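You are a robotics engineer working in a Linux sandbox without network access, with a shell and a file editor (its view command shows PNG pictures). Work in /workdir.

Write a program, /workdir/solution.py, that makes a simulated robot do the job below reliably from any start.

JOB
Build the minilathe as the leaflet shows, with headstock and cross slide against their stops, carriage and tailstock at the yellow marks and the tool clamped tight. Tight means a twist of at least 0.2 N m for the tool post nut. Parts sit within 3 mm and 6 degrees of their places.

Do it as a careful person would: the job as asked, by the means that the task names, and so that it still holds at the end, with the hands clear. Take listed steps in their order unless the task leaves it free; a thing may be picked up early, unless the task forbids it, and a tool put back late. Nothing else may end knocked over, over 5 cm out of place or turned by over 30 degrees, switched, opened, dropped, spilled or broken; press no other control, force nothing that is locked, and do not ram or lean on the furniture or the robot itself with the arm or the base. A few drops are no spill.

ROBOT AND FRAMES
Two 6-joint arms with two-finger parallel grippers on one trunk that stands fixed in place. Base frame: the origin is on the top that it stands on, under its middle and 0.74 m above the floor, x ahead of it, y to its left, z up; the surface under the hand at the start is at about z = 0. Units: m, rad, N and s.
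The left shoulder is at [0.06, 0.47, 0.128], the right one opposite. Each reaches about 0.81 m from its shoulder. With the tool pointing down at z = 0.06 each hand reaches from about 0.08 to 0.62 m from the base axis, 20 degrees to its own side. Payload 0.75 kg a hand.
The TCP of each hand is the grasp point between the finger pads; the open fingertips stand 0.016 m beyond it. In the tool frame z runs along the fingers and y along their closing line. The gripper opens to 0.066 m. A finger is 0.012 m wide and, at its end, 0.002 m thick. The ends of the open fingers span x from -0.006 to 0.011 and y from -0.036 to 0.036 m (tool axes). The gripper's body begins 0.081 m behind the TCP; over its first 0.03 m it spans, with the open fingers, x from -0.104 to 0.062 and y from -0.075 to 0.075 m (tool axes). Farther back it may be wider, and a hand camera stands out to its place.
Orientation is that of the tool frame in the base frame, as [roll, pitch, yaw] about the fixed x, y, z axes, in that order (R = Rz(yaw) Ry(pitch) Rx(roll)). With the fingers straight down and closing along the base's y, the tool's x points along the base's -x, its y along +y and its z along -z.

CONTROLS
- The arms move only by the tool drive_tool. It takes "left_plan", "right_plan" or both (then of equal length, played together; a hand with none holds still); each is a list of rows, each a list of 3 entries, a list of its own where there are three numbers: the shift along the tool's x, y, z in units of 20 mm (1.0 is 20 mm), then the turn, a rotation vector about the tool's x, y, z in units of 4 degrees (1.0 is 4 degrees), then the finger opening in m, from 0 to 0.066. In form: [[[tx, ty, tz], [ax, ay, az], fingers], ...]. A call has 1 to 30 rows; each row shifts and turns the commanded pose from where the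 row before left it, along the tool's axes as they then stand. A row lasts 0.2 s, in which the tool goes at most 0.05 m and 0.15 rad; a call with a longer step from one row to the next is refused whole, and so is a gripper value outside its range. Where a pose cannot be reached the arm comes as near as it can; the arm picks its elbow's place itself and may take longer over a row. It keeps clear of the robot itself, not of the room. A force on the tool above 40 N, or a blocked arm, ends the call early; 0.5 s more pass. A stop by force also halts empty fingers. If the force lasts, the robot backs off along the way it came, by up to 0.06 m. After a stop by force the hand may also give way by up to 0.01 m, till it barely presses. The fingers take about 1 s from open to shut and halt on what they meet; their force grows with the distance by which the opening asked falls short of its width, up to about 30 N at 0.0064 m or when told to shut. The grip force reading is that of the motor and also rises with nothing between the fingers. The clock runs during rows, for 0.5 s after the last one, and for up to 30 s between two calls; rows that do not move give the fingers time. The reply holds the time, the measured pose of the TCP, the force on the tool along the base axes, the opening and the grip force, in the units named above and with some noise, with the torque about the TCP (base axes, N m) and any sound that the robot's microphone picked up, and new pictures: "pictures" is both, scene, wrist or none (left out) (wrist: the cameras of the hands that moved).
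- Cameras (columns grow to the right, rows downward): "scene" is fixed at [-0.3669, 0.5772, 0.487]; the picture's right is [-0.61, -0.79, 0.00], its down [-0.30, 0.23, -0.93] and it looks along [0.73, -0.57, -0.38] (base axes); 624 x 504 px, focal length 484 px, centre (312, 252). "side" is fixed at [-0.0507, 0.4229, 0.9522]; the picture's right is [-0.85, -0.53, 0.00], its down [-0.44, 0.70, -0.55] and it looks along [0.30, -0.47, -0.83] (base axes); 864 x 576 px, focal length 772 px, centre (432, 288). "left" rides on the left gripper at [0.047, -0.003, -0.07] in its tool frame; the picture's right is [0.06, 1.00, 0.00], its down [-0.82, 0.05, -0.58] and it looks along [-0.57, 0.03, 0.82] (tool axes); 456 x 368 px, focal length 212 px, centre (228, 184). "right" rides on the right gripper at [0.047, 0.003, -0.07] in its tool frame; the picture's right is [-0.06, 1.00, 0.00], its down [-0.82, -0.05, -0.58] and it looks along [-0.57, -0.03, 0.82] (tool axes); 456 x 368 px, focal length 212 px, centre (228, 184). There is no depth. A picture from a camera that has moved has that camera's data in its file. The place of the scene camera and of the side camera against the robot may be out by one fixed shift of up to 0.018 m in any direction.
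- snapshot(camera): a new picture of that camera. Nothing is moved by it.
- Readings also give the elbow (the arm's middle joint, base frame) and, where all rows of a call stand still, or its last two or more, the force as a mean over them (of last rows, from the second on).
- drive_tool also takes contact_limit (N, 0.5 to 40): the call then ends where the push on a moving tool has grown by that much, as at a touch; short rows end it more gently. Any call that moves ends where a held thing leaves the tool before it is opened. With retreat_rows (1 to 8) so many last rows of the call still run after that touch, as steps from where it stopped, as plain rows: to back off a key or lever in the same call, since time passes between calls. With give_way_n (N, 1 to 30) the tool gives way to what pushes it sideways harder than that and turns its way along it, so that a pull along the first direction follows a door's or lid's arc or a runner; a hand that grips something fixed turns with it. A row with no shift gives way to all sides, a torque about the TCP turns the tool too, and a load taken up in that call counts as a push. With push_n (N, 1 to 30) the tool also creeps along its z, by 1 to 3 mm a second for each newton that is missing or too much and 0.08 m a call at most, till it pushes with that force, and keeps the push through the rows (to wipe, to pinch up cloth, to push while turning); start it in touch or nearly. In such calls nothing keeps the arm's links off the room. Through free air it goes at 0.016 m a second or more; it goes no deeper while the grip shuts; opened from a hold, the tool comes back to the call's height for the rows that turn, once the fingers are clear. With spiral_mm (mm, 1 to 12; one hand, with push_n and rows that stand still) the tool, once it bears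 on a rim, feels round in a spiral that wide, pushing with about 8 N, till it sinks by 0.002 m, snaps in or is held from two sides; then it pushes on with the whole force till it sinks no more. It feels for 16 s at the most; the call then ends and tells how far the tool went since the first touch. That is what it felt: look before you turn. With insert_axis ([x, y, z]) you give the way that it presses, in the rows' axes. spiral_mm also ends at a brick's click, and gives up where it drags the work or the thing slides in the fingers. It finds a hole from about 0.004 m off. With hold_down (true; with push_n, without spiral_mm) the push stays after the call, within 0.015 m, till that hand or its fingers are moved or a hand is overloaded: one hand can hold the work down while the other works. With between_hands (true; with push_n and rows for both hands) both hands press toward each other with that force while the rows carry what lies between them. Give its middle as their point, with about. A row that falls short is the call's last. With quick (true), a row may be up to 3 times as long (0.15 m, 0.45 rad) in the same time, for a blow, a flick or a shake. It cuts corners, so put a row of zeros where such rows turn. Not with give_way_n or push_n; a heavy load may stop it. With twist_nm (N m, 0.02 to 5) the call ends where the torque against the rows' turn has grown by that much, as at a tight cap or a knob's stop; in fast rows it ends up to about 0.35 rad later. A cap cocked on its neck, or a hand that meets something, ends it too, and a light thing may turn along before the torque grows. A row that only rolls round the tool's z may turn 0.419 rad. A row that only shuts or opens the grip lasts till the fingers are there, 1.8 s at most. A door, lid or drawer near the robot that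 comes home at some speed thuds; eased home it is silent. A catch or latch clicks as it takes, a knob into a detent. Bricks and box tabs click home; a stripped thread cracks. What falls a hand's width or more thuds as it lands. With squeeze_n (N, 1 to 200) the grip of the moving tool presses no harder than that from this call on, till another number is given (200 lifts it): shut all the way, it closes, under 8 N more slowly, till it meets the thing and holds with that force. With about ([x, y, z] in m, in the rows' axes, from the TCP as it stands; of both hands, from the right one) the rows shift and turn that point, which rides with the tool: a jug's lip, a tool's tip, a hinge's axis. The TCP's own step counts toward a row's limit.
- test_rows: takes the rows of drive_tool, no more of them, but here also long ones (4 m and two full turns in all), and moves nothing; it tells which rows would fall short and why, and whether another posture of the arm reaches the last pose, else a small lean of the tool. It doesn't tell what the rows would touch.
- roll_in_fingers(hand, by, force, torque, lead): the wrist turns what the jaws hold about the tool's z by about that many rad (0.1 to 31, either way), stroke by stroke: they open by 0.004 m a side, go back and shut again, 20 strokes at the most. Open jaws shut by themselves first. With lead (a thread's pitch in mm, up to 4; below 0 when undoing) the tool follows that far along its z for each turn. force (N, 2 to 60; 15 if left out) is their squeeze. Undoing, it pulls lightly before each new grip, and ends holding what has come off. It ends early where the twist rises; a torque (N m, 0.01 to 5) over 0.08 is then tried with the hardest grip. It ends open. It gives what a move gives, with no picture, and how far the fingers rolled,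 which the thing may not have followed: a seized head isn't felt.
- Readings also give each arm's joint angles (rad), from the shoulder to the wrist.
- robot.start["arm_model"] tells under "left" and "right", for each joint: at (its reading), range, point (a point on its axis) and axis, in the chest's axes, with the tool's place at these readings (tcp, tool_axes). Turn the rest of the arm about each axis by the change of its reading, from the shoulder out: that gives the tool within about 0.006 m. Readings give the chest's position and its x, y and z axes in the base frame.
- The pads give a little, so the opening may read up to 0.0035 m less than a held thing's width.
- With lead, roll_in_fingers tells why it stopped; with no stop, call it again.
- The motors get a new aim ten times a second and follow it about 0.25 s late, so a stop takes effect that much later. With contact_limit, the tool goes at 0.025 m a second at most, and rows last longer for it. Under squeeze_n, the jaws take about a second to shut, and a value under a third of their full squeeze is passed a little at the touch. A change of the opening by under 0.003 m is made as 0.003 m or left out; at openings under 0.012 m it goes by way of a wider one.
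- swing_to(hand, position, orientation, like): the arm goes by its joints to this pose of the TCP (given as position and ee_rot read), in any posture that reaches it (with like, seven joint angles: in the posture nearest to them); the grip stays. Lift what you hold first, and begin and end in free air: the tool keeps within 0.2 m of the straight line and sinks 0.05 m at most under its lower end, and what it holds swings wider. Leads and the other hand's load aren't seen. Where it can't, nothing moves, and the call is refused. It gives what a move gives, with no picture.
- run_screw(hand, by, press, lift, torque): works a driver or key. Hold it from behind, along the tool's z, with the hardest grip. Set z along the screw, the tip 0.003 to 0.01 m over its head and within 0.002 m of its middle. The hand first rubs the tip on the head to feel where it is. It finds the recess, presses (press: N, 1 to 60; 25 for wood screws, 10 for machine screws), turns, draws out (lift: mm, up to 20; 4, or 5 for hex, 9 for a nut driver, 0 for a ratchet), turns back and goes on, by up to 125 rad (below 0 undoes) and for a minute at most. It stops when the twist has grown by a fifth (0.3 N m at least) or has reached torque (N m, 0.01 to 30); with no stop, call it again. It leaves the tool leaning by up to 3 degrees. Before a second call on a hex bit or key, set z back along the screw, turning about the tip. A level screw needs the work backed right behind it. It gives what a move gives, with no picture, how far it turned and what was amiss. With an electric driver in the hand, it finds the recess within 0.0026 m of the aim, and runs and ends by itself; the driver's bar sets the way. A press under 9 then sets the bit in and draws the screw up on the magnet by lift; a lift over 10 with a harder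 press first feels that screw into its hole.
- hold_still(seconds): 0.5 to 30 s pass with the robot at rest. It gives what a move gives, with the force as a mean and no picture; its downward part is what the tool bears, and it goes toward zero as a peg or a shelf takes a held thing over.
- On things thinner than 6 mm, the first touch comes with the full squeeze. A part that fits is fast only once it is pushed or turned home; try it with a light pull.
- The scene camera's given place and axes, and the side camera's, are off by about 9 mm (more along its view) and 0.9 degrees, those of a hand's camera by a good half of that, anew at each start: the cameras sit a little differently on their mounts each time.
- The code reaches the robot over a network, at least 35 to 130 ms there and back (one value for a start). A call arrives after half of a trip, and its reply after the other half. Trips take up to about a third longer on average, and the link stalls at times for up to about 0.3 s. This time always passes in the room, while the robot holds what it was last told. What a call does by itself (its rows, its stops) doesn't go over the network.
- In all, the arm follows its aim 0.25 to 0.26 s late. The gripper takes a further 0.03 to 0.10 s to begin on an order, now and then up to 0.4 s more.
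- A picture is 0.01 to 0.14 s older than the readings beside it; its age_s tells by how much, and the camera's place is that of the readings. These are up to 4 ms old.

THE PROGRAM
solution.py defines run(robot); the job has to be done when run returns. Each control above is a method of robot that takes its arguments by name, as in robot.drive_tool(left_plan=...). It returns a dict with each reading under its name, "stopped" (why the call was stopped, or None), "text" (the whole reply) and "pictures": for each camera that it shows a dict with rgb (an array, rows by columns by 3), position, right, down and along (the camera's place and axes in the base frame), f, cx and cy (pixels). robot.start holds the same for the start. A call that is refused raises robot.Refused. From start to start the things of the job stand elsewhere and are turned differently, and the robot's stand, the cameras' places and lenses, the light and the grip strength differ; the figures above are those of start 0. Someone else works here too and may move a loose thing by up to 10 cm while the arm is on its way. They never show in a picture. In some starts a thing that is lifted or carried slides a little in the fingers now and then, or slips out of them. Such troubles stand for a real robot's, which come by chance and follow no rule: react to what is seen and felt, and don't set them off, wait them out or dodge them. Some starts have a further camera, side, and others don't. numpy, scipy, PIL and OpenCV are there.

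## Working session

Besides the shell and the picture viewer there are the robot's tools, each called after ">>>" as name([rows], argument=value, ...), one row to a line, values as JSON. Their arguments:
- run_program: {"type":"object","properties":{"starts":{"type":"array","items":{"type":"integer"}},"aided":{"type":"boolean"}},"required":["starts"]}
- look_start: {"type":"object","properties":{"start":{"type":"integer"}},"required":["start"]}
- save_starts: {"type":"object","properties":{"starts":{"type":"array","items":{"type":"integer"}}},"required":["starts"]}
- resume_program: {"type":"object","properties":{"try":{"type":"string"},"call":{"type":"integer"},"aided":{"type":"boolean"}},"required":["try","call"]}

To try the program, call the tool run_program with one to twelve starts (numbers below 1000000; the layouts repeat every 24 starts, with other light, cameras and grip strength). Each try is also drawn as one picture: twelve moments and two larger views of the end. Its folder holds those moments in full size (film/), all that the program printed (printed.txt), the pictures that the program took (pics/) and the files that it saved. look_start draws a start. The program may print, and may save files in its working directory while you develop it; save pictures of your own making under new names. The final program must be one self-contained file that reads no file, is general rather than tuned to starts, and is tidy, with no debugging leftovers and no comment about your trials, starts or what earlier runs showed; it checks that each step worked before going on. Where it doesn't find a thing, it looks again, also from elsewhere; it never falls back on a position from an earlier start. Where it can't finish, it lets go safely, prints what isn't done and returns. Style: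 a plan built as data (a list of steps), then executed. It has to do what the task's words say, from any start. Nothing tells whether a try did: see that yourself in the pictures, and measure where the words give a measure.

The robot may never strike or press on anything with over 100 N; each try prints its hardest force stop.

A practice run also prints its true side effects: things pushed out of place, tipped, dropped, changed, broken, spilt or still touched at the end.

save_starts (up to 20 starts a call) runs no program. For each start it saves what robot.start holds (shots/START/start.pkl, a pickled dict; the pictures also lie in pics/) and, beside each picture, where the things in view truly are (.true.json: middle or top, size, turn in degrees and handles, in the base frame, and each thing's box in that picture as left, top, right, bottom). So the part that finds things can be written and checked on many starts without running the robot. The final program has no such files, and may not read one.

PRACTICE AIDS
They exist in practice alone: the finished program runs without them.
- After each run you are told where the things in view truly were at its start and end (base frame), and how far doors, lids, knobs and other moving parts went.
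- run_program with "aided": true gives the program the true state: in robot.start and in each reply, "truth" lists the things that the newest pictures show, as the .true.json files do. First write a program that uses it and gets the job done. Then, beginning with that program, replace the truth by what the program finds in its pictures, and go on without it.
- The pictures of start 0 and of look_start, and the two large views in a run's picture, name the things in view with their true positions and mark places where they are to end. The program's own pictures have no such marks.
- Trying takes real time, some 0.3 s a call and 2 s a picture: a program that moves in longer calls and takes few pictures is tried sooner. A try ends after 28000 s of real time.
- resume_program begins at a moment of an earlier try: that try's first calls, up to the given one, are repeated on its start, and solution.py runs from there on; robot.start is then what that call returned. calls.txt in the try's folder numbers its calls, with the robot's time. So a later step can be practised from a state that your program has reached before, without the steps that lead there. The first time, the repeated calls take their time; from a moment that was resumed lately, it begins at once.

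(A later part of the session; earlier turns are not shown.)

```bash
cd /workdir && cat src/j_rig.py src/g_world.py
```

```text
from src.i_steps import *  # dev
import pickle, time  # dev
np.set_printoptions(precision=2, suppress=True, linewidth=190)  # dev


# ---------------------------------------------------------------- moving and looking

class Trouble(Exception):
    """Something didn't go as expected; the step is taken up again from how things then stand."""


# The stations of the survey: turns of the waist, and for each in turn the reaches and rolls of the hand.
SURVEY = {"right": (2, 24, 46, 68), "left": (26, 47, 68)}
SWEEPS = ((310, 165), (310, 0), (460, 80), (460, -90)), ((460, -165), (460, 0), (310, -80), (310, 90))
# Where on the table each large thing is looked for: ranges of x and y, and the greatest turn.
FIXTURES = {"leaflet": ((440, 640), (-240, 100), 12), "bed": ((60, 500), (-400, 140), 180),
            "left tray": ((180, 460), (60, 300), 24), "right tray": ((180, 460), (-560, -300), 24),
            "back tray": ((360, 560), (-340, -20), 24)}
SCENERY = ("room", "leaflet", "robot")


class Rig:
    """The robot in its world: moves the arms, takes pictures and finds things."""

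    def __init__(self, robot):
        self.robot, self.world = robot, None
        self.arms = [Arm(name, robot.start) for name in SURVEY]
        self.picture, self.support = None, {}
        self.log, self.time, self.calls, self.tag = [], 0, 0, ""  # dev

    def note(self, *words):  # dev
        print(f"{self.time:6.0f} c{self.calls} p{len(self.log)}", *words, flush=True)  # dev

    def s(self, *things):  # dev
        return " ".join("%.2f/%.0f" % self.support.get(t, (0, 0)) for t in things)  # dev

    def held(self, arm):
        return next((thing for thing in self.world.things if thing.carrier is arm), None)

    def obstacles(self, *but):
        return [thing for thing in self.world.things if thing not in but and not isinstance(thing.carrier, Arm)]

    def sighted(self):
        return [thing for thing in self.obstacles() if thing.missed < LOST]

    def send(self, arm, rows, aims, look=False):
        """Has an arm follow rows that end at joint aims, and takes a picture at the end if asked to look."""
        for first in range(0, len(rows), 30):
            last = min(first + 30, len(rows))
            options = {"pictures": "wrist"} if look and last == len(rows) else {}
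            reply = self.robot.drive_tool(**{arm.name + "_plan": rows[first:last]}, **options)
            self.time, self.calls = reply["time"], self.calls + 1  # dev
            arm.read(reply)
            arm.aim = aims[last - 1]
            if reply["stopped"] or "out of reach" in reply["text"]:
                self.note("STOP", reply["stopped"], reply["text"][-200:].replace("\n", " "))  # dev
                arm.aim, arm.anchored = arm.q, False
                raise Trouble(f"the {arm.name} arm stopped short")
            if "sound" in reply["text"] or "heard" in reply["text"]: self.note("SOUND", reply["text"][-200:].replace("\n", " "))  # dev
        self.last = dict(trim=arm.trim, aim=arm.aim, force=reply[arm.name + "_force"], truth=reply.get("truth"))  # dev
        if look:
            self.picture = HandPicture(arm, reply["pictures"][arm.name])
            self.see(self.picture)

    def drive(self, arm, postures, look=True, learn=0.4, **push):
        """Takes an arm through postures, a row or more to each, and learns a share of how far it ends off the last."""
        aims, lead = arm.aims(np.array(postures), **push)
        self.send(arm, *arm.rows(np.r_[aims, aims[-1:]]), look)
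        arm.trim = np.clip(arm.trim + learn * (arm.q - postures[-1]) * np.abs(lead), -1.5 * DEG, 1.5 * DEG)
        return self.picture

    def roll(self, arm, angle, look=True):
        """Turns a hand about its own axis."""
        shares = np.r_[np.linspace(0, 1, int(abs(angle) / 0.25) + 2), 1]
        rows = [[[0, 0, 0], [0, 0, share * float(angle) / (4 * DEG)], arm.fingers / 1000] for share in np.diff(shares).tolist()]
        self.send(arm, rows, arm.aim + np.outer(shares[1:] * angle, np.arange(6) == 5), look)

    def doubt(self, thing, expected=FAIR_SUPPORT):
        """By how many edge marks the last picture falls short of an expected support for a thing."""
        support, length = self.support.get(thing, (0, 0))
        return (expected - support) * length

    def see(self, picture):
        """Brings the world up to date by a picture, following things that have been shifted a little."""
        if self.world:
            picture.mask_fingers()
            watched = [thing for thing in self.world.things if thing.name not in SCENERY and thing.missed < LOST]
            self.support = self.world.see(picture, watched)
            for thing in sorted(self.support, key=self.doubt, reverse=True)[:2]:
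                movers = [thing] + [link for link in thing.chain[1:] if link.carrier]
                before = [link.T for link in movers], self.support[thing]  # dev
                if self.doubt(thing) > 3 and thing.name not in CRADLES and any(self.world.follow(picture, link) for link in movers):
                    self.support = self.world.see(picture, watched)
                    self.note("  followed", thing.name, np.round(before[1], 2), self.s(thing), *(gap(T, link.T) / six(1, 1) for T, link in zip(before[0], movers)))  # dev
            for thing in self.support:
                thing.missed = max(thing.missed + self.doubt(thing, 0.25 if thing.name in CRADLES else 0.4), 0)
        self.log.append(dict(self.last, tag=self.tag, call=self.calls, time=self.time, arm=picture.arm.name, q=picture.q, width=picture.width, T=picture.T, tool=picture.arm.tool(), calibration=picture.arm.calibration, mount=picture.arm.mount, f=picture.f, jpg=cv2.imencode(".jpg", picture.rgb, [cv2.IMWRITE_JPEG_QUALITY, 96, cv2.IMWRITE_JPEG_SAMPLING_FACTOR, cv2.IMWRITE_JPEG_SAMPLING_FACTOR_444])[1], things=[(t.name, t.T, getattr(t.carrier, "name", None), self.support.get(t)) for t in self.world.things] if self.world else []))  # dev

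    def anchor(self, arm):
        """Makes the robot's own aim for an arm the one that is kept here."""
        T = arm.frames(arm.aim)[0]
        try:
            reply = self.robot.swing_to(hand=arm.name, position=(T[:3, 3] / 1000).tolist(),
                                        orientation=Rotation.from_matrix(T[:3, :3]).as_euler("xyz").tolist())
        except self.robot.Refused:
            self.note("anchor refused")  # dev
            return
        self.calls += 1  # dev
        arm.read(reply)
        arm.anchored = True

    def go(self, arm, goal, look=True):
        """Moves an arm round the things to a posture, slowly where it comes near them; the other arm waits aside."""
        if not np.isfinite(goal).all():
            raise Trouble(f"the {arm.name} arm can't reach")
        for other in self.arms:
            if other is not arm and norm(other.q - other.parked) > 8 * DEG and goal is not arm.parked:
                self.go(other, other.parked, look=False)
        found = route(arm, goal, self.obstacles(), self.held(arm))
        if not found:
            raise Trouble(f"the {arm.name} arm has no free way")
        postures, gaps = np.r_[[arm.q], found[0]], found[1]
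        rows = np.r_[0, np.cumsum(duration(arm, postures[:-1], postures[1:]) / np.clip(gaps / AMPLE, 0.3, 0.95))]
        times = np.r_[np.arange(0.5, rows[-1] - 0.8), max(rows[-1] - 0.3, 0), rows[-1]]
        postures = np.transpose([np.interp(times, rows, joint) for joint in postures.T])
        picture = self.drive(arm, postures, look and arm.anchored, learn=0.25)
        if not arm.anchored:
            self.anchor(arm)
            picture = self.drive(arm, [goal], look)
        return picture

    def shift_to(self, arm, T, look=True, **options):
        """Moves the tool straight to a nearby pose."""
        start = arm.tool()
        change = gap(start, T)
        count = int(max(norm(change[:3]) / 9, norm(change[3:]) / (3 * DEG))) + 1
        postures = arm.solve(nudge(start, np.outer(np.arange(1, count + 1) / count, change)))
        if not np.isfinite(postures).all():
            raise Trouble(f"the {arm.name} arm can't reach")
        return self.drive(arm, postures, look, **options)

    def set_fingers(self, arm, opening):
        arm.fingers = float(min(opening, OPEN))
        self.send(arm, [[[0, 0, 0], [0, 0, 0], arm.fingers / 1000]], [arm.aim])

    def get_clear(self, arm):
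        """Takes an empty hand just far enough away that nothing is between its fingers or beside them."""
        tool = arm.tool()
        tools = np.r_[tool @ pose(np.outer((20, 40, 70, 100), -Z)), moved(tool, np.outer((40, 80, 140), Z))]
        postures = np.array([q for q in (arm.q, *arm.solve(tools), arm.parked) if np.isfinite(q[0])])
        gaps = np.min([arm_room(arm, postures, opening, self.obstacles()) for opening in np.linspace(0, OPEN, 5)], 0)
        first = np.minimum(gaps, 7).argmax()
        if first:
            self.go(arm, postures[first])

    def open_to(self, arm, opening):
        """Sets the fingers of an empty hand, in free air."""
        if abs(min(opening, OPEN) - arm.fingers) > 1:
            self.get_clear(arm)
            self.set_fingers(arm, opening)

    def survey(self, arms, aside=0):
        """Pictures of the whole table from well above it."""
        pictures = []
        for arm in arms:
            self.open_to(arm, OPEN)
            for n, waist in enumerate(SURVEY[arm.name]):
                for reach, roll in SWEEPS[(n + bool(aside)) % 2]:
                    goal = arm.station(waist + aside, reach, roll)
                    pictures.append(self.go(arm, goal) if self.world else self.drive(arm, [goal]))
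            self.go(arm, arm.parked, look=False) if self.world else self.drive(arm, [arm.parked], look=False)
        return pictures

    def explore(self):
        """Calibrates the arms and finds the room, the trays, the bed and the parts."""
        for arm in self.arms:
            self.anchor(arm)
            self.drive(arm, [arm.parked], look=False)
        pictures = self.survey(self.arms)
        self.world = world = World(self.arms, calibrate(self.arms, pictures))
        for shape, T in [(TRUNK, shift())] + [(ARM_FOOT, shift(*arm.shoulder[:2])) for arm in self.arms]:
            world.put(Thing("robot", shape, T), T, FIXED)
        search, missing = Search(pictures, world.things), [step.part for step in PLAN]
        for name, ranges in FIXTURES.items():
            thing = find_fixture(search, name, *ranges).thing
            world.put(thing, thing.T, FIXED if name in SCENERY else LEVEL)
            search.explain(thing)
            for part, cradle in CRADLES.get(name, ()):
                T = thing.T @ cradle
                find = search.polish(part, T, search.views_of(apply(T, SHAPES[part].centre), 8))
                if find.support > FAIR_SUPPORT:
                    world.put(find.thing, find.thing.T, LYING)
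                    missing.remove(part)
        self.room = find_room(search)
        world.put(self.room, self.room.T, FIXED)
        del search
        for picture in pictures:
            world.see(picture, [thing for thing in world.things if thing.name not in SCENERY])
        for picture in pictures:
            world.change_posture(picture.arm, picture.q + np.pi)
            picture.T = picture.arm.camera(picture.q)
        self.note("missing", missing)  # dev
        self.find(missing, pictures)

    def views(self, spot, distance, count):
        """Pictures of a spot from several sides."""
        pictures = []
        for arm in sorted(self.arms, key=lambda arm: norm(arm.shoulder - spot)):
            while len(pictures) < count and not self.held(arm):
                goal = viewpoint(arm, spot, distance, self.obstacles(), [p.T[:3, 3] for p in pictures])
                if goal is None:
                    break
                self.open_to(arm, OPEN)
                pictures.append(self.go(arm, goal))
        return pictures

    def examine(self, thing, names, earlier, others):
        """Looks closely at a roughly placed thing. Returns the named parts that it may be, each in its likeliest pose."""
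        self.tag = "inspect " + thing.name  # dev
        pictures = self.views(thing.middle, 25 + thing.shape.radius, 3) + earlier
        search = Search(pictures, self.sighted() + others)
        finds = rivals(search, thing, names, list(range(len(pictures))))
        if max(finds).support < CLEAR_SUPPORT:
            finds += identify(search, thing.middle, sorted(set(names)))
        self.note("close", thing.name, thing.middle, len(pictures), [(f.thing.name, round(f.evidence), round(float(f.support), 2)) for f in finds])  # dev
        return [find for find in finds if find.support > FAIR_SUPPORT]

    def find(self, names, pictures, around=None):
        """Looks for parts in some pictures, then closely at each place where one seems to lie. Returns those found."""
        corner = self.room.T[:2, 3]
        low, high = np.array([-20, corner[1]]), corner + (0, 965)
        if around is not None:
            low, high = np.maximum(low, around[:2] - 170), np.minimum(high, around[:2] + 170)
        search = Search(pictures, self.sighted())
        places = find_parts(search, names, search.spots(low, high, 12 + 2 * len(names)))
        self.note("rough", [[(f.thing.name, round(f.evidence), round(float(f.support), 2)) for f in finds] for finds in places])  # dev
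        places = [finds for finds in places if any(find in finds for find in share_out(places, names))]
        rough = sorted((max(finds).thing for finds in places), key=lambda thing: (thing.middle[1] < 0, thing.middle[1]))
        backing = {thing: [pictures[n] for n in search.views_of(thing.middle, 3)] for thing in rough}
        del search
        for thing in rough:
            self.world.put(thing, thing.T, FIXED)
            thing.missed = LOST
        try:
            places = [self.examine(thing, names, backing[thing], [other for other in rough if other is not thing]) for thing in rough]
        finally:
            self.world.things = [thing for thing in self.world.things if thing not in rough]
        found = [find.thing for find in share_out(places, names)]
        for thing in found:
            self.world.put(thing, thing.T, LYING)
        return found
from src.f_find import *  # dev


# ---------------------------------------------------------------- what is where

LEAST_SUPPORT = 0.3


def play(spread, frame=np.eye(4)):
    """The play of a thing that may move by a spread along the axes of a frame, which is given in its own."""
    R = frame[:3, :3]
    return np.block([[R, np.tensordot(frame[:3, 3], CROSS, 1) @ R], [0 * R, R]]) * spread


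def play_in_hand(grip):
    """The play of a part that the tool holds at a pose in the part's frame."""
    return play(six((1.0, 0.3, 1.0), (1, 2.5, 1)), grip)


FIXED, LEVEL, LYING = play(six(0, 0)), play(six((2, 2, 0), (0, 0, 1))), play(six(1.5, 3))


class World:
    """The known things and the arms' errors, all kept up to date from pictures by one Kalman filter."""

    def __init__(self, arms, covariance):
        size = len(CALIBRATION_SPREAD)
        self.slots = {arm: slice(n * size, (n + 1) * size) for n, arm in enumerate(arms)}
        self.postures = {arm: arm.q + np.pi for arm in arms}
        self.covariance, self.things = covariance, []

    def put(self, thing, T, play, carrier=None):
        """Starts afresh on a thing, at a pose that is known to within its play."""
        if thing not in self.slots:
            self.slots[thing] = slice(len(self.covariance), len(self.covariance) + 6)
            self.covariance = np.pad(self.covariance, (0, 6))
        if thing not in self.things:
            self.things.append(thing)
        self.covariance[self.slots[thing]] = self.covariance[:, self.slots[thing]] = 0
        thing.carrier, thing.local, thing.play, thing.missed = carrier, inv(carrier.T) @ T if carrier else T, play, 0
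        self.loosen(thing, 1)

    def loosen(self, thing, share):
        """Allows for a thing's having moved by a share of its play."""
        self.covariance[self.slots[thing], self.slots[thing]] += share ** 2 * thing.play @ thing.play.T

    def follow(self, picture, thing, reach=1):
        """Looks within a thing's play for a pose that a picture bears out clearly better. Returns whether there is one."""
        start = best = thing.local
        others = [t for t in self.things if t is not thing and picture.may_show(t)]
        slack = reach * thing.play * (norm(thing.play.T) > 1 if len(thing.chain) > 1 else 1)

        def worth(widths, share):
            return sum(e.length * (e.support() - 0.62) for e in fit(thing, [picture], others, widths, share * slack))

        least = max(worth([1], 0), 0) + 7
        for size in np.linspace(0, 4, 12 * reach):
            thing.local = stepped(start, slack @ RANDOM.normal(size=6) * size)
            gain = worth((6, 3, 1.5, 0.8), 3 / np.sqrt(reach))
            if gain > least and np.abs(np.linalg.pinv(slack) @ gap(np.eye(4), inv(start) @ thing.local)).max() < 8:
                best, least = thing.local, gain
        thing.local = best
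        if best is not start:
            self.put(thing, thing.T, thing.play, thing.carrier)
        return best is not start

    def change_posture(self, arm, q):
        """The part of an arm's errors that goes with its posture fades as it moves."""
        kept = np.exp(-0.02 - norm(q - self.postures[arm]) / (40 * DEG))
        slot = slice(self.slots[arm].stop - 6, self.slots[arm].stop)
        self.postures[arm], arm.calibration = q, np.r_[arm.calibration[:-6], kept * arm.calibration[-6:]]
        self.covariance[slot] *= kept
        self.covariance[:, slot] *= kept
        self.covariance[slot, slot] += (1 - kept ** 2) * np.diag(POSTURE_SPREAD ** 2)

    def jacobian(self, picture, thing, points, slopes):
        """How offsets across a thing's edges change with the filter's state."""
        J = np.zeros((len(points), len(self.covariance)))
        for link in thing.chain:
            J[:, self.slots[link]] = gradients(link.T, points, slopes)
        if thing.chain[-1].carrier is not picture.arm:
            J[:, self.slots[picture.arm]] = -gradients(picture.T, points, slopes) @ picture.sway
        return J

    def see(self, picture, things):
        """Corrects the state by some things' edges in a picture. Returns the support and the length of each one's edges."""
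        arm = picture.arm
        self.change_posture(arm, picture.q)
        scene = [t for t in self.things if picture.may_show(t)]
        things = [t for t in things if t in scene]
        before, calibration = {t: t.local for t in self.things}, arm.calibration

        def move(step):
            arm.calibration = calibration + step[self.slots[arm]]
            picture.T = arm.camera(picture.q)
            for thing, local in before.items():
                thing.local = stepped(local, step[self.slots[thing]])

        def doubt(edges):
            points, _, slopes = edges.now()
            J = self.jacobian(picture, edges.thing, points, slopes)
            return np.clip(np.sqrt((J @ self.covariance * J).sum(1).mean()), 1.3, 6)

        def settle(found, widths, step):
            for share in (0, 0, 0.3, 0.6, 1, 1):
                H, b = 0 * self.covariance, 0 * step
                for edges, width in zip(found, widths):
                    points, slopes, away, weights = edges.equations(width ** (1 - share) * 0.7 ** share)
                    J = self.jacobian(picture, edges.thing, points, slopes)
                    H, b = H + J.T * weights @ J, b + J.T @ (weights * away)
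                covariance = np.linalg.solve(np.eye(len(H)) + self.covariance @ H, self.covariance)
                step = covariance @ (b + H @ step)
                move(step)
            return step, covariance

        zero, support = np.zeros(len(self.covariance)), {}
        move(zero)
        first = [e for e in (Edges(picture, t, scene, 14) for t in things) if e.length > 8]
        while True:
            step, covariance = settle(first, [doubt(e) for e in first], zero)
            found = [Edges(picture, e.thing, scene, 4) if np.abs(e.now()[1]).max() > 2.5 else e for e in first]
            if found != first:
                step, covariance = settle([e for e in found if len(e)], np.ones(len(found)), step)
            support.update((e.thing, (e.support(), e.length)) for e in found)
            if all(support[e.thing][0] > LEAST_SUPPORT for e in first):
                self.covariance = (covariance + covariance.T) / 2
                return support
            first = [e for e in first if support[e.thing][0] > LEAST_SUPPORT]
            move(zero)
```

```bash
cd /workdir && cat src/h_plan.py src/b_parts.py
```

```text
from src.g_world import *  # dev


# ---------------------------------------------------------------- keeping clear

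def skin(solids, spacing):
    """Points spread over the surfaces of solids."""
    points = []
    for solid in solids:
        first, second = np.split(solid.corners, 2)
        for ring in np.linspace(first, second, int(norm(second - first).max() / spacing) + 2):
            for a, b in zip(ring, np.roll(ring, 1, 0)):
                points += list(np.linspace(a, b, int(norm(b - a) / spacing) + 1, endpoint=False))
        points += [(corner + end.mean(0)) / 2 for end in (first, second) for corner in end]
    points = np.array(points)
    return points[np.unique(np.rint(points / (0.2 * spacing)), axis=0, return_index=True)[1]]


FINGER_SKIN, HAND_SKIN = skin(fingers(0.02)[:4], 10), skin(HAND + fingers(OPEN)[4:], 26)
FINGER_CORNERS, HAND_CORNERS = Shape(*fingers(0.02)[:4]).corners, Shape(*HAND).corners
AMPLE = 30.0


@cache
def part_skin(shape):
    return skin(shape.solids, 12)


def opened(points, opening):
    """Points on the shut fingers, at an opening."""
    return points + np.outer(np.sign(points[:, 1]), Y) * opening / 2


def hand_skin(opening):
    """Points on the hand in the tool's frame, and the margin that each one keeps."""
    tips = opened(FINGER_SKIN, opening)
    return np.r_[tips, HAND_SKIN], np.r_[(FINGERTIP[2] - tips[:, 2]) / 30, np.full(len(HAND_SKIN), 5)]


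def room(things, points, margins=0.0, table=True):
    """For each set of points: the least gap between balls round them and the things, up to AMPLE."""
    flat, margins = points.reshape(-1, 3), np.broadcast_to(margins, points.shape[:-1]).ravel()
    bottom = flat[:, 2] - margins
    least = np.minimum(bottom, AMPLE) if table else np.full(len(flat), AMPLE)
    low, high = flat.min(0) - margins.max() - AMPLE, flat.max(0) + margins.max() + AMPLE
    for thing in things:
        T = thing.T
        corners = apply(T, thing.shape.corners)
        first, last = corners.min(0), corners.max(0)
        if np.all((last > low) & (first < high)):
            near = np.flatnonzero(bottom < last[2] + AMPLE)
            near = near[np.maximum(first - flat[near], flat[near] - last).max(1) - margins[near] < least[near]]
            least[near] = np.minimum(least[near], thing.shape.distance(apply(inv(T), flat[near])) - margins[near])
    return least.reshape(points.shape[:-1]).min(-1)


def arm_room(arm, q, opening, things, held=None):
    """The least gap between the things and an arm, with what it holds, in each of several postures."""
    _, joints, axes = arm.frames(q)
    shoulder, elbow, wrist = np.moveaxis(joints[:, 1:4], 1, 0)
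    bend = shoulder + (rot(-UPPER_ARM[0] / UPPER_ARM[2] * axes[:, 1]) @ (elbow - shoulder)[..., None])[..., 0]
    links = np.moveaxis(np.r_[np.linspace(shoulder, bend, 7)[4:], np.linspace(elbow, wrist, 8)], 0, 1)
    points, margins = hand_skin(opening)
    if held:
        points = np.r_[points, apply(arm.eye() @ held.local, part_skin(held.shape))]
        margins = np.pad(margins, (0, len(points) - len(margins)))
    return room(things, np.concatenate([links, apply(arm.tool(q), points)], 1), np.r_[np.linspace(52, 40, 11), margins])


def duration(arm, first, second):
    """Roughly how many rows an arm takes from one posture to another."""
    change = np.abs(second - first)
    return np.maximum(norm(change * (450, 450, 350, 150, 200, 0)) / 42, norm(change) / 0.14)


def route(arm, goal, things, held=None):
    """Closely spaced postures that lead an arm clear of the things to a goal, and the room at each; or None."""
    start, tight = arm.q, np.inf
    between = np.array([start, (start + goal) / 2, goal])
    raised = arm.solve(moved(arm.tool(between)[:, None], np.outer((25, 60, 120, 200), Z))).reshape(-1, 6)
    leant = (between[:, None] + np.array([(0, -15, 0, 0, 0, 0), (0, -20, -15, 0, 25, 0)]) * DEG).reshape(-1, 6)
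    for scattered in (0, 40):
        tried = np.linspace(start, goal, scattered) + RANDOM.normal(size=(scattered, 6)) * 20 * DEG - np.array([0, 15, 0, 0, 0, 0]) * DEG
        nodes = np.r_[raised[np.isfinite(raised[:, 0])], leant, tried, [arm.parked]]
        nodes = np.r_[[start, goal], np.clip(nodes, JOINT_LOW, JOINT_HIGH)]
        gaps = arm_room(arm, nodes, arm.fingers, things, held)
        tight = min(4, gaps[:2].min() - 1)
        nodes = nodes[(gaps > 10) | (np.arange(len(nodes)) < 2)]
        costs, legs = duration(arm, nodes[:, None], nodes) + 1, {}
        for _ in range(150):
            lengths, before = shortest_path(costs, indices=0, return_predecessors=True)
            if not np.isfinite(lengths[1]):
                break
            pairs = [(before[1], 1)]
            while pairs[0][0]:
                pairs.insert(0, (before[pairs[0][0]], pairs[0][0]))
            fresh = [pair for pair in pairs if pair not in legs]
            if not fresh:
                return tuple(np.concatenate(part) for part in zip(*map(legs.get, pairs)))
            for i, j in fresh:
                postures = np.linspace(nodes[i], nodes[j], int(2 * costs[i, j]) + 1)[1:]
                gaps = arm_room(arm, postures, arm.fingers, things, held)
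                legs[i, j] = postures, gaps
                low = np.maximum(100 - arm.frames(postures)[0][:, 2, 3], 0)
                costs[i, j] += (((AMPLE - gaps) / 12) ** 2 + (low / 40) ** 2).sum() if gaps.min() > tight else np.inf
    return None


def viewpoint(arm, spot, distance, things, earlier):
    """A posture from which the camera has a free view of a spot between the fingers, unlike earlier views; or None."""
    leans = [turn(rot(Z * way * DEG) @ X, tilt) for tilt in (18, 36) for way in range(0, 360, 45)] + [shift()]
    tools = pose(spot) @ np.array(leans)[:, None] @ turn(Z, np.arange(0, 360, 30)) @ turn(Y, 180) @ shift(5, 0, -distance)
    q = arm.solve(tools.reshape(-1, 4, 4))
    q = q[np.isfinite(q[:, 0])]
    eyes = arm.camera(q)[:, :3, 3]
    sights = unit(eyes - spot)
    novelty = np.min([norm(sights - unit(eye - spot)) for eye in earlier] + [np.full(len(q), 1.3)], 0)
    around = spot + 15 * VIEWS[::15]
    for n in np.argsort(strain(q) + duration(arm, arm.q, q) / 25 - 6 * novelty + 4 * np.abs(sights[:, 2] - 0.7))[:60]:
        others = [thing for thing in things if norm(thing.middle - spot) > 20]
        free = cast(others, eyes[n], unit(around - eyes[n]))[0] > norm(around - eyes[n]) - 30
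        if free.mean() > 0.8 and arm_room(arm, q[n:n + 1], OPEN, things)[0] > 14:
            return q[n]
    return None


# ---------------------------------------------------------------- choosing grips

STAND_OFF, LIFT, PICK_GAP, RELEASE_GAP, REGRIP_COST = 40, 30, 5, 3, 6


@dataclass(eq=False)
class Grip:
    """The tool's pose in a part's frame."""
    T: np.ndarray
    width: float
    cost: float = 0


@dataclass
class Place:
    """The poses through which a held part comes to rest, or backwards, through which it's taken away."""
    path: np.ndarray
    gap: float
    cost: float = 0
    kind: str = "rest"
    short: float = 0


@cache
def grips(name):
    """All the ways to grip a part without touching it elsewhere."""
    shape, found = SHAPES[name], []
    for rank, (axis, width, middle, depths) in enumerate(PINCHES[name]):
        for side, depth in product(SIDES, depths):
            other = np.roll(axis, 1)
            poses = (pose(middle, np.c_[np.cross(side * axis, other), side * axis, other]) @ turn(Y, np.arange(0, 360, 15))
                     @ shift(0 if name == "nut" else -2.5, 0, depth - FINGERTIP[2]))
            points, margins = hand_skin(width + 2 * RELEASE_GAP)
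            clear = room([Thing(name, shape, shift())], apply(poses, points), margins, table=False) > 0.5
            found += [Grip(T, width, rank + 0.7 * (depth < depths[0])) for T in poses[clear]]
    return found


def symmetries(name, flips=False):
    """The turns that leave a part as it is."""
    shape = SHAPES[name]
    turns = turn(Z, np.arange(0, 360, 15 if shape.round else 180 if name == "stop" else 360))
    return np.r_[turns, turns @ pose(2 * shape.centre) @ turn(X, 180)] if flips and name == "ring" else turns


def from_above(T, height=LIFT):
    return moved(T, np.outer((height, height / 3, 0), Z))


def rests(part, things, ups):
    """Places where a part can be set down on the free table with one of some axes up."""
    places, spots = [], np.c_[even_points(260) * (440, 760) + (90, -440), np.full(260, 6)]
    free = clearance(things, spots, table=False)
    for rank, up in enumerate(ups):
        T = pose(R=Rotation.align_vectors(Z, up)[0].as_matrix()) @ pose(-part.shape.centre)
        corners = apply(T, part.shape.corners)
        spare = free - norm(corners[:, :2]).max()
        chosen = np.flatnonzero(spare > 10)[:60]
        for n, yaw in product(chosen, np.arange(0, 360, 30)):
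            rest = shift(*spots[n, :2], -corners[:, 2].min()) @ turn(Z, yaw + 7 * n) @ T
            places.append(Place(from_above(rest), PICK_GAP, 0.7 * rank + 8 / spare[n]))
    return places


def strain(q):
    """A cost for joints near the ends of their ranges."""
    return 2 * np.exp(-np.minimum(q - JOINT_LOW, JOINT_HIGH - q) / (7 * DEG)).sum(-1)


def rough_costs(arms, places, choices):
    """For each place, and each arm with each grip: a lower bound of the cost of holding the part there."""
    tools = np.array([place.path[-1] for place in places])[:, None] @ np.array([grip.T for grip in choices])
    corners = np.array([np.r_[HAND_CORNERS, opened(FINGER_CORNERS, grip.width + 2 * RELEASE_GAP)] for grip in choices])
    above = np.einsum("pgi,gci->pgc", tools[..., 2, :3], corners, optimize=True).min(-1) + tools[..., 2, 3] > 0.5
    costs = np.full((len(arms),) + above.shape, np.inf)
    for arm, cost in zip(arms, costs):
        stretch = norm(apply(tools, -WRIST_TO_TCP * Z) - arm.shoulder) / (norm(UPPER_ARM) + FOREARM)
        near = above & (stretch < 1)
        cost[near] = (np.nan_to_num(strain(arm.solve(tools[near], exact=False)), nan=np.inf)
                      + 3.5 * (1 + tools[near][:, 2, 2]) + 2 * stretch[near] ** 6)
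    return np.hstack(costs + [grip.cost for grip in choices]) + [[place.cost] for place in places]


def blur(arm, grip, part, things, picture):
    """How far a gripped part's origin could be off without the hand's camera showing it, in pictures like a given one."""
    view = copy(picture)
    view.arm, view.width, view.usable, view.T = arm, grip.width, picture.usable.copy(), part.T @ grip.T @ arm.eye()
    view.mask_fingers()
    edges, steps = Edges(view, part, [part] + [thing for thing in things if view.may_show(thing)], 0), play_in_hand(grip.T)
    points, _, slopes = edges.now()
    J = gradients(part.T, points, slopes) @ steps
    return np.sqrt(np.trace(steps[:3] @ np.linalg.solve(np.eye(6) + J.T * edges.trust @ J / np.hypot(1, edges.length / 50), steps[:3].T)))


def further_cost(arm, grip, place, part, things, picture):
    """What a place costs beyond the rough cost: for tight room and strain along the hand's way, and for a poor view."""
    tools = place.path @ grip.T
    tools = np.r_[tools, tools[-1] @ pose(np.outer((0, 0.2, 0.5, 1), -STAND_OFF * Z))]
    q = arm.solve(tools)
    if not np.abs(np.diff(q, axis=0)).max() < 25 * DEG or (place.kind == "screw" and tools[-1, 2, 2] > -0.995):
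        return np.inf
    count = len(place.path)
    least = min(arm_room(arm, q[:count], grip.width, things).min(), arm_room(arm, q[count:], grip.width + 2 * place.gap, things).min())
    if least < 0.4:
        return np.inf
    seen = blur(arm, grip, Thing(part.name, part.shape, place.path[-1]), things, picture)
    return strain(q).max() - strain(q[count - 1]) + 4 / least + (1 if place.kind == "rest" else 4) * max(seen - 0.25, 0)


def cheapest(picks, seats, stops):
    """Rows and columns of the cheapest way from a pick to a seat in cost tables, with up to two stops to change grip."""
    values = [seats.min(0)]
    for _ in range(2 if len(stops) else 0):
        onward = (stops + values[-1]).min(1)[:, None]
        values.append(np.minimum(values[0], REGRIP_COST + (stops + onward).min(0)))
    totals = picks.min(0) + values[-1]
    column = totals.argmin()
    chain = [(picks[:, column].argmin(), column)]
    while values.pop()[column] < seats[:, column].min():
        onward = stops + values[-1]
        row = (stops[:, column] + onward.min(1)).argmin()
        chain += [(len(picks) + len(seats) + row, column), (len(picks) + len(seats) + row, onward[row].argmin())]
        column = chain[-1][1]
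    return chain + [(len(picks) + seats[:, column].argmin(), column)], totals.min()


@dataclass
class Move:
    """One arm takes a part at one place and brings it to another."""
    arm: Arm
    grip: Grip
    source: Place
    target: Place
    cost: float


def plan_move(arms, part, sources, targets, things, picture, holding=None):
    """The first move of the cheapest way to bring a part to one of the targets, or None. Holding is an arm and its grip."""
    choices = grips(part.name) + ([holding[1]] if holding else [])
    places, ends = sources + targets, [len(sources), len(sources) + len(targets)]
    costs, checked, best = rough_costs(arms, places, choices), set(), None
    holds = list(product(arms, choices))
    if holding:
        costs[:ends[0]] = np.inf
        costs[0, holds.index(holding)] = 0
        checked.add((0, holds.index(holding)))
    for ups in ([], RESTS[part.name][:1], RESTS[part.name][1:]):
        if ups and sources[0].kind != "slot":
            more = rests(part, things, ups)
            rough = rough_costs(arms, more, choices)
            useful = np.flatnonzero(np.isfinite(rough).any(1))
            places, costs = places + [more[row] for row in useful], np.r_[costs, rough[useful]]
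        for patience in np.arange(0.3, 25, 0.03):
            chain, bound = cheapest(*np.split(costs, ends))
            if bound == np.inf or (best and best.cost < bound + patience):
                break
            for row, column in chain:
                if (row, column) not in checked and bound < np.inf:
                    extra = further_cost(*holds[column], places[row], part, things, picture)
                    costs[row, column], bound = costs[row, column] + extra, bound + extra
                    checked.add((row, column))
            if bound < (best.cost if best else np.inf):
                best = Move(*holds[chain[0][1]], places[chain[0][0]], places[chain[1][0]], bound)
        STATS.append(round(patience / .03))  # dev
        if best and best.cost < REGRIP_COST * (4 if ups else 2):
            break
    return best


STATS = []  # dev
from src.a_geo import *  # dev


# ---------------------------------------------------------------- the kit, the room and the hand
# Each part has its origin on its underside, or on the face that leads onto its shaft.
# On the bed, x runs from the headstock to the open end and the yellow marks lie at negative y.

SIDES = (-1, 1)
SPINDLE_HEIGHT = 37.7


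def pin(x, y, z, radius, height):
    return [rod("metal", "z", (z, z + height), radius, (x, y)),
            rod("metal", "z", (z + height, z + height + 2.5), (radius, 0.8), (x, y), edges=False)]


def bore(axis, face, radius, at=(0, 0)):
    return rod("hole", axis, (face - 0.05, face + 0.05), radius, at)


def tee_foot(axis, first, last):
    wide, narrow = (11, (-11.4, -5.3)), (8.3, (-11.4, -5.3))
    return [taper("metal", axis, (first + 3.5, last - 3.5), wide, wide),
            taper("metal", axis, (first, first + 3.5), narrow, wide), taper("metal", axis, (last - 3.5, last), wide, narrow),
            taper("metal", axis, (first + 2, last - 2), (5, (-5.3, 0)), (5, (-5.3, 0)), edges=False)]


def tee_slot(axis, along, half, bottom, top):
    sections = [(half, (bottom, top - 12.5))]
    sections += [((side * inner, side * half), z) for side in SIDES
                 for inner, z in ((12, (top - 12.5, top - 4.3)), (5.6, (top - 4.3, top)))]
    return [taper("black", axis, along, section, section) for section in sections]


def housing(length, width, height, groove):
    return [box("black", length, width, (0, height)), box("hole", length - 0.1, width + 0.05, groove),
            *(box("metal", (side * length, side * (length + 2.6)), width, (0, height)) for side in SIDES)]


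def disc_with_hub(radius, thickness, hub, hole):
    return Shape(rod("metal", "z", (hub, hub + thickness), radius), rod("metal", "z", (0, hub), 7.85),
                 bore("z", 0, hole), bore("z", hub + thickness, hole))


def tray(x, y, *blocks):
    """A board with blocks on it, each given by its middle, its half sizes and its top."""
    return Shape(box("wood", x, y, (0, 11.8)),
                 *(box("wood", (a - u, a + u), (b - v, b + v), (11.8, top), edges=False) for a, b, u, v, top in blocks))


SHAPES = {
    "bed": Shape(
        box("black", 155.7, 44.8, (2.3, 10)), *tee_slot("x", (-124.2, 135.9), 22.8, 10, 44),
        box("metal", (-127.7, -124.2), 22.8, (10, 51.8)), box("label", (-104, -39.9), (-39.4, -30.3), (10, 10.1)),
        *(solid for side in SIDES for x, y in ((-136.8, 35.2), (144.3, 13.1)) for solid in pin(x, side * y, 10, 2.4, 7.5)),
        *(box("yellow", (x - 22, x + 22), y, z) for x in (6.1, 96.1)
          for y, z in (((-42, -29.8), (10, 10.1)), ((-22.9, -22.8), (29.7, 41))))),
    "headstock": Shape(
        *housing(22.2, 22.7, 55.5, (24.7, 30.5)), *tee_foot("x", -22.6, 22.6),
        rod("metal", "x", (24.8, 39.8), 5.9, (0, SPINDLE_HEIGHT)), rod("metal", "x", (-40.1, -24.8), 3.85, (0, SPINDLE_HEIGHT)),
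        *pin(0, -12.1, 55.5, 2.6, 7.4), *pin(0, 12.1, 55.5, 2.6, 7.4)),
    "tailstock": Shape(
        *housing(19.2, 22.7, 55.5, (24.7, 30.5)), *tee_foot("x", -19.4, 19.4),
        rod("metal", "x", (21.8, 36.4), 2.85, (0, SPINDLE_HEIGHT)), bore("x", -21.8, 5.15, (0, SPINDLE_HEIGHT))),
    "motor": Shape(
        *housing(22.2, 21.8, 39.5, (16.6, 22.3)), rod("brass", "x", (-40.6, -30.5), 15.3, (0, 18.9)),
        box("label", 17.1, 10.1, (39.5, 39.6)), *(bore("z", 0, 3, (0, side * 12.1)) for side in SIDES)),
    "carriage": Shape(*tee_slot("y", (-39.7, 36.2), 21.85, 0, 15.7), box("metal", 21.85, (36.2, 39.7), (0, 21.7)),
                      *tee_foot("x", -21, 21)),
    "slide": Shape(
        box("metal", 17.7, 49.7, (0, 9.7)), *tee_foot("y", -22, 49.5), rod("metal", "y", (-64.7, -49.7), 2.85, (0, 4.7)),
        *pin(0, -12, 9.7, 2.85, 27.3), *(box("metal", 17.7, (y - 1.2, y + 1.2), (9.7, 12.5)) for y in (-29, 5))),
    "guard": Shape(
        box("red", (-9.4, -7.4), 27.2, (0, 130.6)), box("red", (-9.4, 11), 27.2, (128.6, 130.6)),
        *(solid for side in SIDES for solid in (
            box("red", (-9.4, 11), (side * 25.2, side * 27.2), (0, 130.6)),
            box("red", 7.85, (side * 27.2, side * 42.5), (0, 7.7)), bore("z", 7.7, 3, (0, side * 35.1))))),
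    "gear": disc_with_hub(22.7, 9.9, 4, 4),
    "wheel": disc_with_hub(17.6, 9.5, 5.8, 3.25),
    "chuck": Shape(rod("metal", "z", (0, 11.2), 23.8), rod("metal", "z", (11.2, 21.3), 23.85), bore("z", 0, 6.35),
                   rod("metal", "z", (21.3, 29), (19, 12), edges=False)),
    "centre": Shape(rod("metal", "z", (0, 28.9), 4.9), rod("metal", "z", (28.9, 41), 7.9), rod("metal", "z", (41, 53), (7.9, 0.4))),
    "post": Shape(*(box("blue", x, 14.9, (0, top)) for x, top in (
        ((-17.9, -14.6), 8.6), ((-14.6, -5.2), 3.7), ((-5.2, 7.3), 8.6), ((7.3, 17.9), 11.7))),
                  bore("z", 0, 3.2), bore("z", 8.6, 3.2)),
    "tool": Shape(box("black", 3.8, (-26.9, 18.8), (0, 7.6)), taper("brass", "y", (18.8, 26.8), (3.8, (0, 7.6)), (1.6, (4, 7.6)))),
    "ring": Shape(rod("metal", "z", (0, 7.6), 15.9), bore("z", 0, 3.25), bore("z", 7.6, 3.25)),
    "nut": Shape(rod("black", "z", (4.6, 12.6), 12.7), rod("black", "z", (0, 4.6), 6.8), bore("z", 0, 2.9), bore("z", 12.6, 2.9)),
    "stop": Shape(box("red", 6.8, 22.8, (0, 41.6)), *(bore("z", 0, 3, (0, side * 13.1)) for side in SIDES)),
    "left tray": tray(120, 100, (-49, -45, 35, 4.5, 24), (-49, -79.5, 35, 4.5, 24)),
    "right tray": tray(120, 100, *((x, y, 4.5, 21, 24) for x, y in ((-56, 51), (-23, 51), (63, 50), (96, 50), (63, -54), (96, -54))),
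                       (-83, -71, 2, 2, 22), (-57, -71, 2, 2, 22), (10, -66, 9, 4, 26), (10, -37, 4, 4, 19)),
    "back tray": tray(32, 125, *((x, 28, 2.7, 9.5, 18.5) for x in (-13, 13))),
    "leaflet": Shape(taper("paper", "z", (0, 287), ((0, 2), 211), ((128, 130), 211)),
                     taper("paper", "z", (0, 280), ((6, 195), 209), ((131, 195), 209), edges=False)),
}
# How each part can be gripped, best first: the closing line, the width, the middle of the gripped faces, and how far
# the fingertips may reach past that.
PINCHES = {
    "headstock": [(Y, 45.4, (0, 0, 32), (9,)), (X, 49.6, (0, 0, 16), (9,)), (Y, 45.4, (13, 0, 44), (6,))],
    "tailstock": [(Y, 45.4, (0, 0, 32), (9,)), (X, 43.6, (0, 0, 18), (9,))],
    "motor": [(Y, 43.6, (-2, 0, 22), (9,)), (Z, 39.5, (-2, 0, 19.8), (9,))],
    "carriage": [(X, 43.7, (0, 0, 8), (5.5, 2)), (Z, 27.1, (0, 0, 2.2), (9,))],
    "slide": [(X, 35.4, (0, 8, 4.8), (3, 0.5)), (X, 35.4, (0, 24, 4.8), (3, 0.5)), (Y, 5.7, (0, -12, 26), (7,))],
    "guard": [(Y, 54.4, (0.8, 0, 105), (7, 3)), (Y, 54.4, (0.8, 0, 75), (7, 3))],
    "gear": [(Y, 42, (0, 0, 9.7), (8, 3))],
    "wheel": [(Y, 35, (0, 0, 10.5), (8, 3))],
    "chuck": [(Y, 47, (0, 0, 12), (8, 3))],
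    "centre": [(Y, 15.8, (0, 0, 35.5), (6, 3))],
    "post": [(Y, 29.8, (2, 0, 5), (3, 0.5)), (X, 35.8, (0, 0, 4.5), (2.7, 0.5))],
    "tool": [(X, 7.6, (0, -21.5, 3.8), (3, 1.5)), (Z, 7.6, (0, -10, 3.8), (2,))],
    "ring": [(Y, 31.8, (0, 0, 3.8), (7, 2.2))],
    "nut": [(Y, 25.4, (0, 0, 8.6), (6.5, 2.2))],
    "stop": [(Y, 45.6, (0, 0, 25), (8, 2)), (X, 13.6, (0, 0, 28), (6,)), (Z, 41.6, (0, 0, 20.8), (4.5, 1))],
}
# The axes that may point up when a part is set down on the table, best first.
RESTS = {
    "headstock": [Z, Y, -Y], "tailstock": [Z, X, Y, -Y], "motor": [Z, -X, Y, -Y], "carriage": [Z, -Y], "slide": [Z],
    "guard": [Z, X], "gear": [X, -Z], "wheel": [X, -Z], "chuck": [X, Z], "centre": [X], "post": [Z, -X, Y, -Y],
    "tool": [Z, X, -X], "ring": [Z], "nut": [Z, X], "stop": [Z, X, -X, Y, -Y],
}
# The weights of the heavier parts, N.
WEIGHTS = {"headstock": 2.5, "motor": 2.3, "tailstock": 2.2, "chuck": 1.2, "slide": 0.8, "carriage": 0.5, "guard": 0.5}
# Where the trays' cradles hold their parts.
CRADLES = {
    "left tray": [("guard", shift(62.9, 61.3, 11.8) @ turn(Z, -90)), ("gear", shift(-50, 52, 32.7) @ turn(X, -90)),
                  ("chuck", shift(-8, 12.7, 34.9) @ turn(X, 90)), ("wheel", shift(-77.5, 0, 28.9) @ turn(Y, -90))],
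    "right tray": [("centre", shift(10, -71.6, 27.4) @ turn(X, -90)), ("wheel", shift(-80, -4.2, 28.9) @ turn(X, 90))],
    "back tray": [("tool", shift(0.2, 28.1, 18.7) @ turn(Z, -90))],
}
# What has to be kept clear of: the walls and the other kit from the room's corner, the robot's own feet and post.
ROOM = Shape(box("wall", (-1100, 60), (-60, 0), (0, 900)), box("wall", (0, 60), (0, 1700), (0, 900)),
             box("unknown", (-510, -270), (968, 1400), (0, 65)),
             taper("unknown", "z", (0, 300), ((-200, 0), (1020, 1500)), ((-70, 0), (1020, 1500))))
ARM_FOOT = Shape(rod("unknown", "z", (0, 22), 108), rod("unknown", "z", (22, 150), 62), box("unknown", (-200, -40), 60, (0, 70)))
TRUNK = Shape(rod("unknown", "z", (0, 125), 54), taper("unknown", "z", (125, 900), (30, 30), ((-290, -230), 30)))


def fingers(opening):
    """In the tool's frame: the blades of both fingers, their knuckles and their roots."""
    def across(side, inner, outer):
        return side * (opening / 2 + inner), side * (opening / 2 + outer)

    return [*(taper("finger", "z", (-53, 16), ((-23.6, 22.8), across(side, 5.45, 30.3)), ((-1.4, 8.3), across(side, 0, 2.15)))
              for side in SIDES),
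            *(box("finger", (-23.6, 23.5), across(side, 12, 31), (-53, -41), edges=False) for side in SIDES),
            *(box("finger", (-23.6, 22.8), across(side, 5.45, 30.3), (-79, -53), edges=False) for side in SIDES)]


HAND = [box("finger", (-28, 22), 75, (-111, -79)), box("finger", (-104, -58), 23, (-140, -88)),
        box("finger", (-62, -20), 18, (-135, -105)), box("finger", (20, 62), 11, (-92, -68)), box("finger", 28, 28, (-200, -106))]
```

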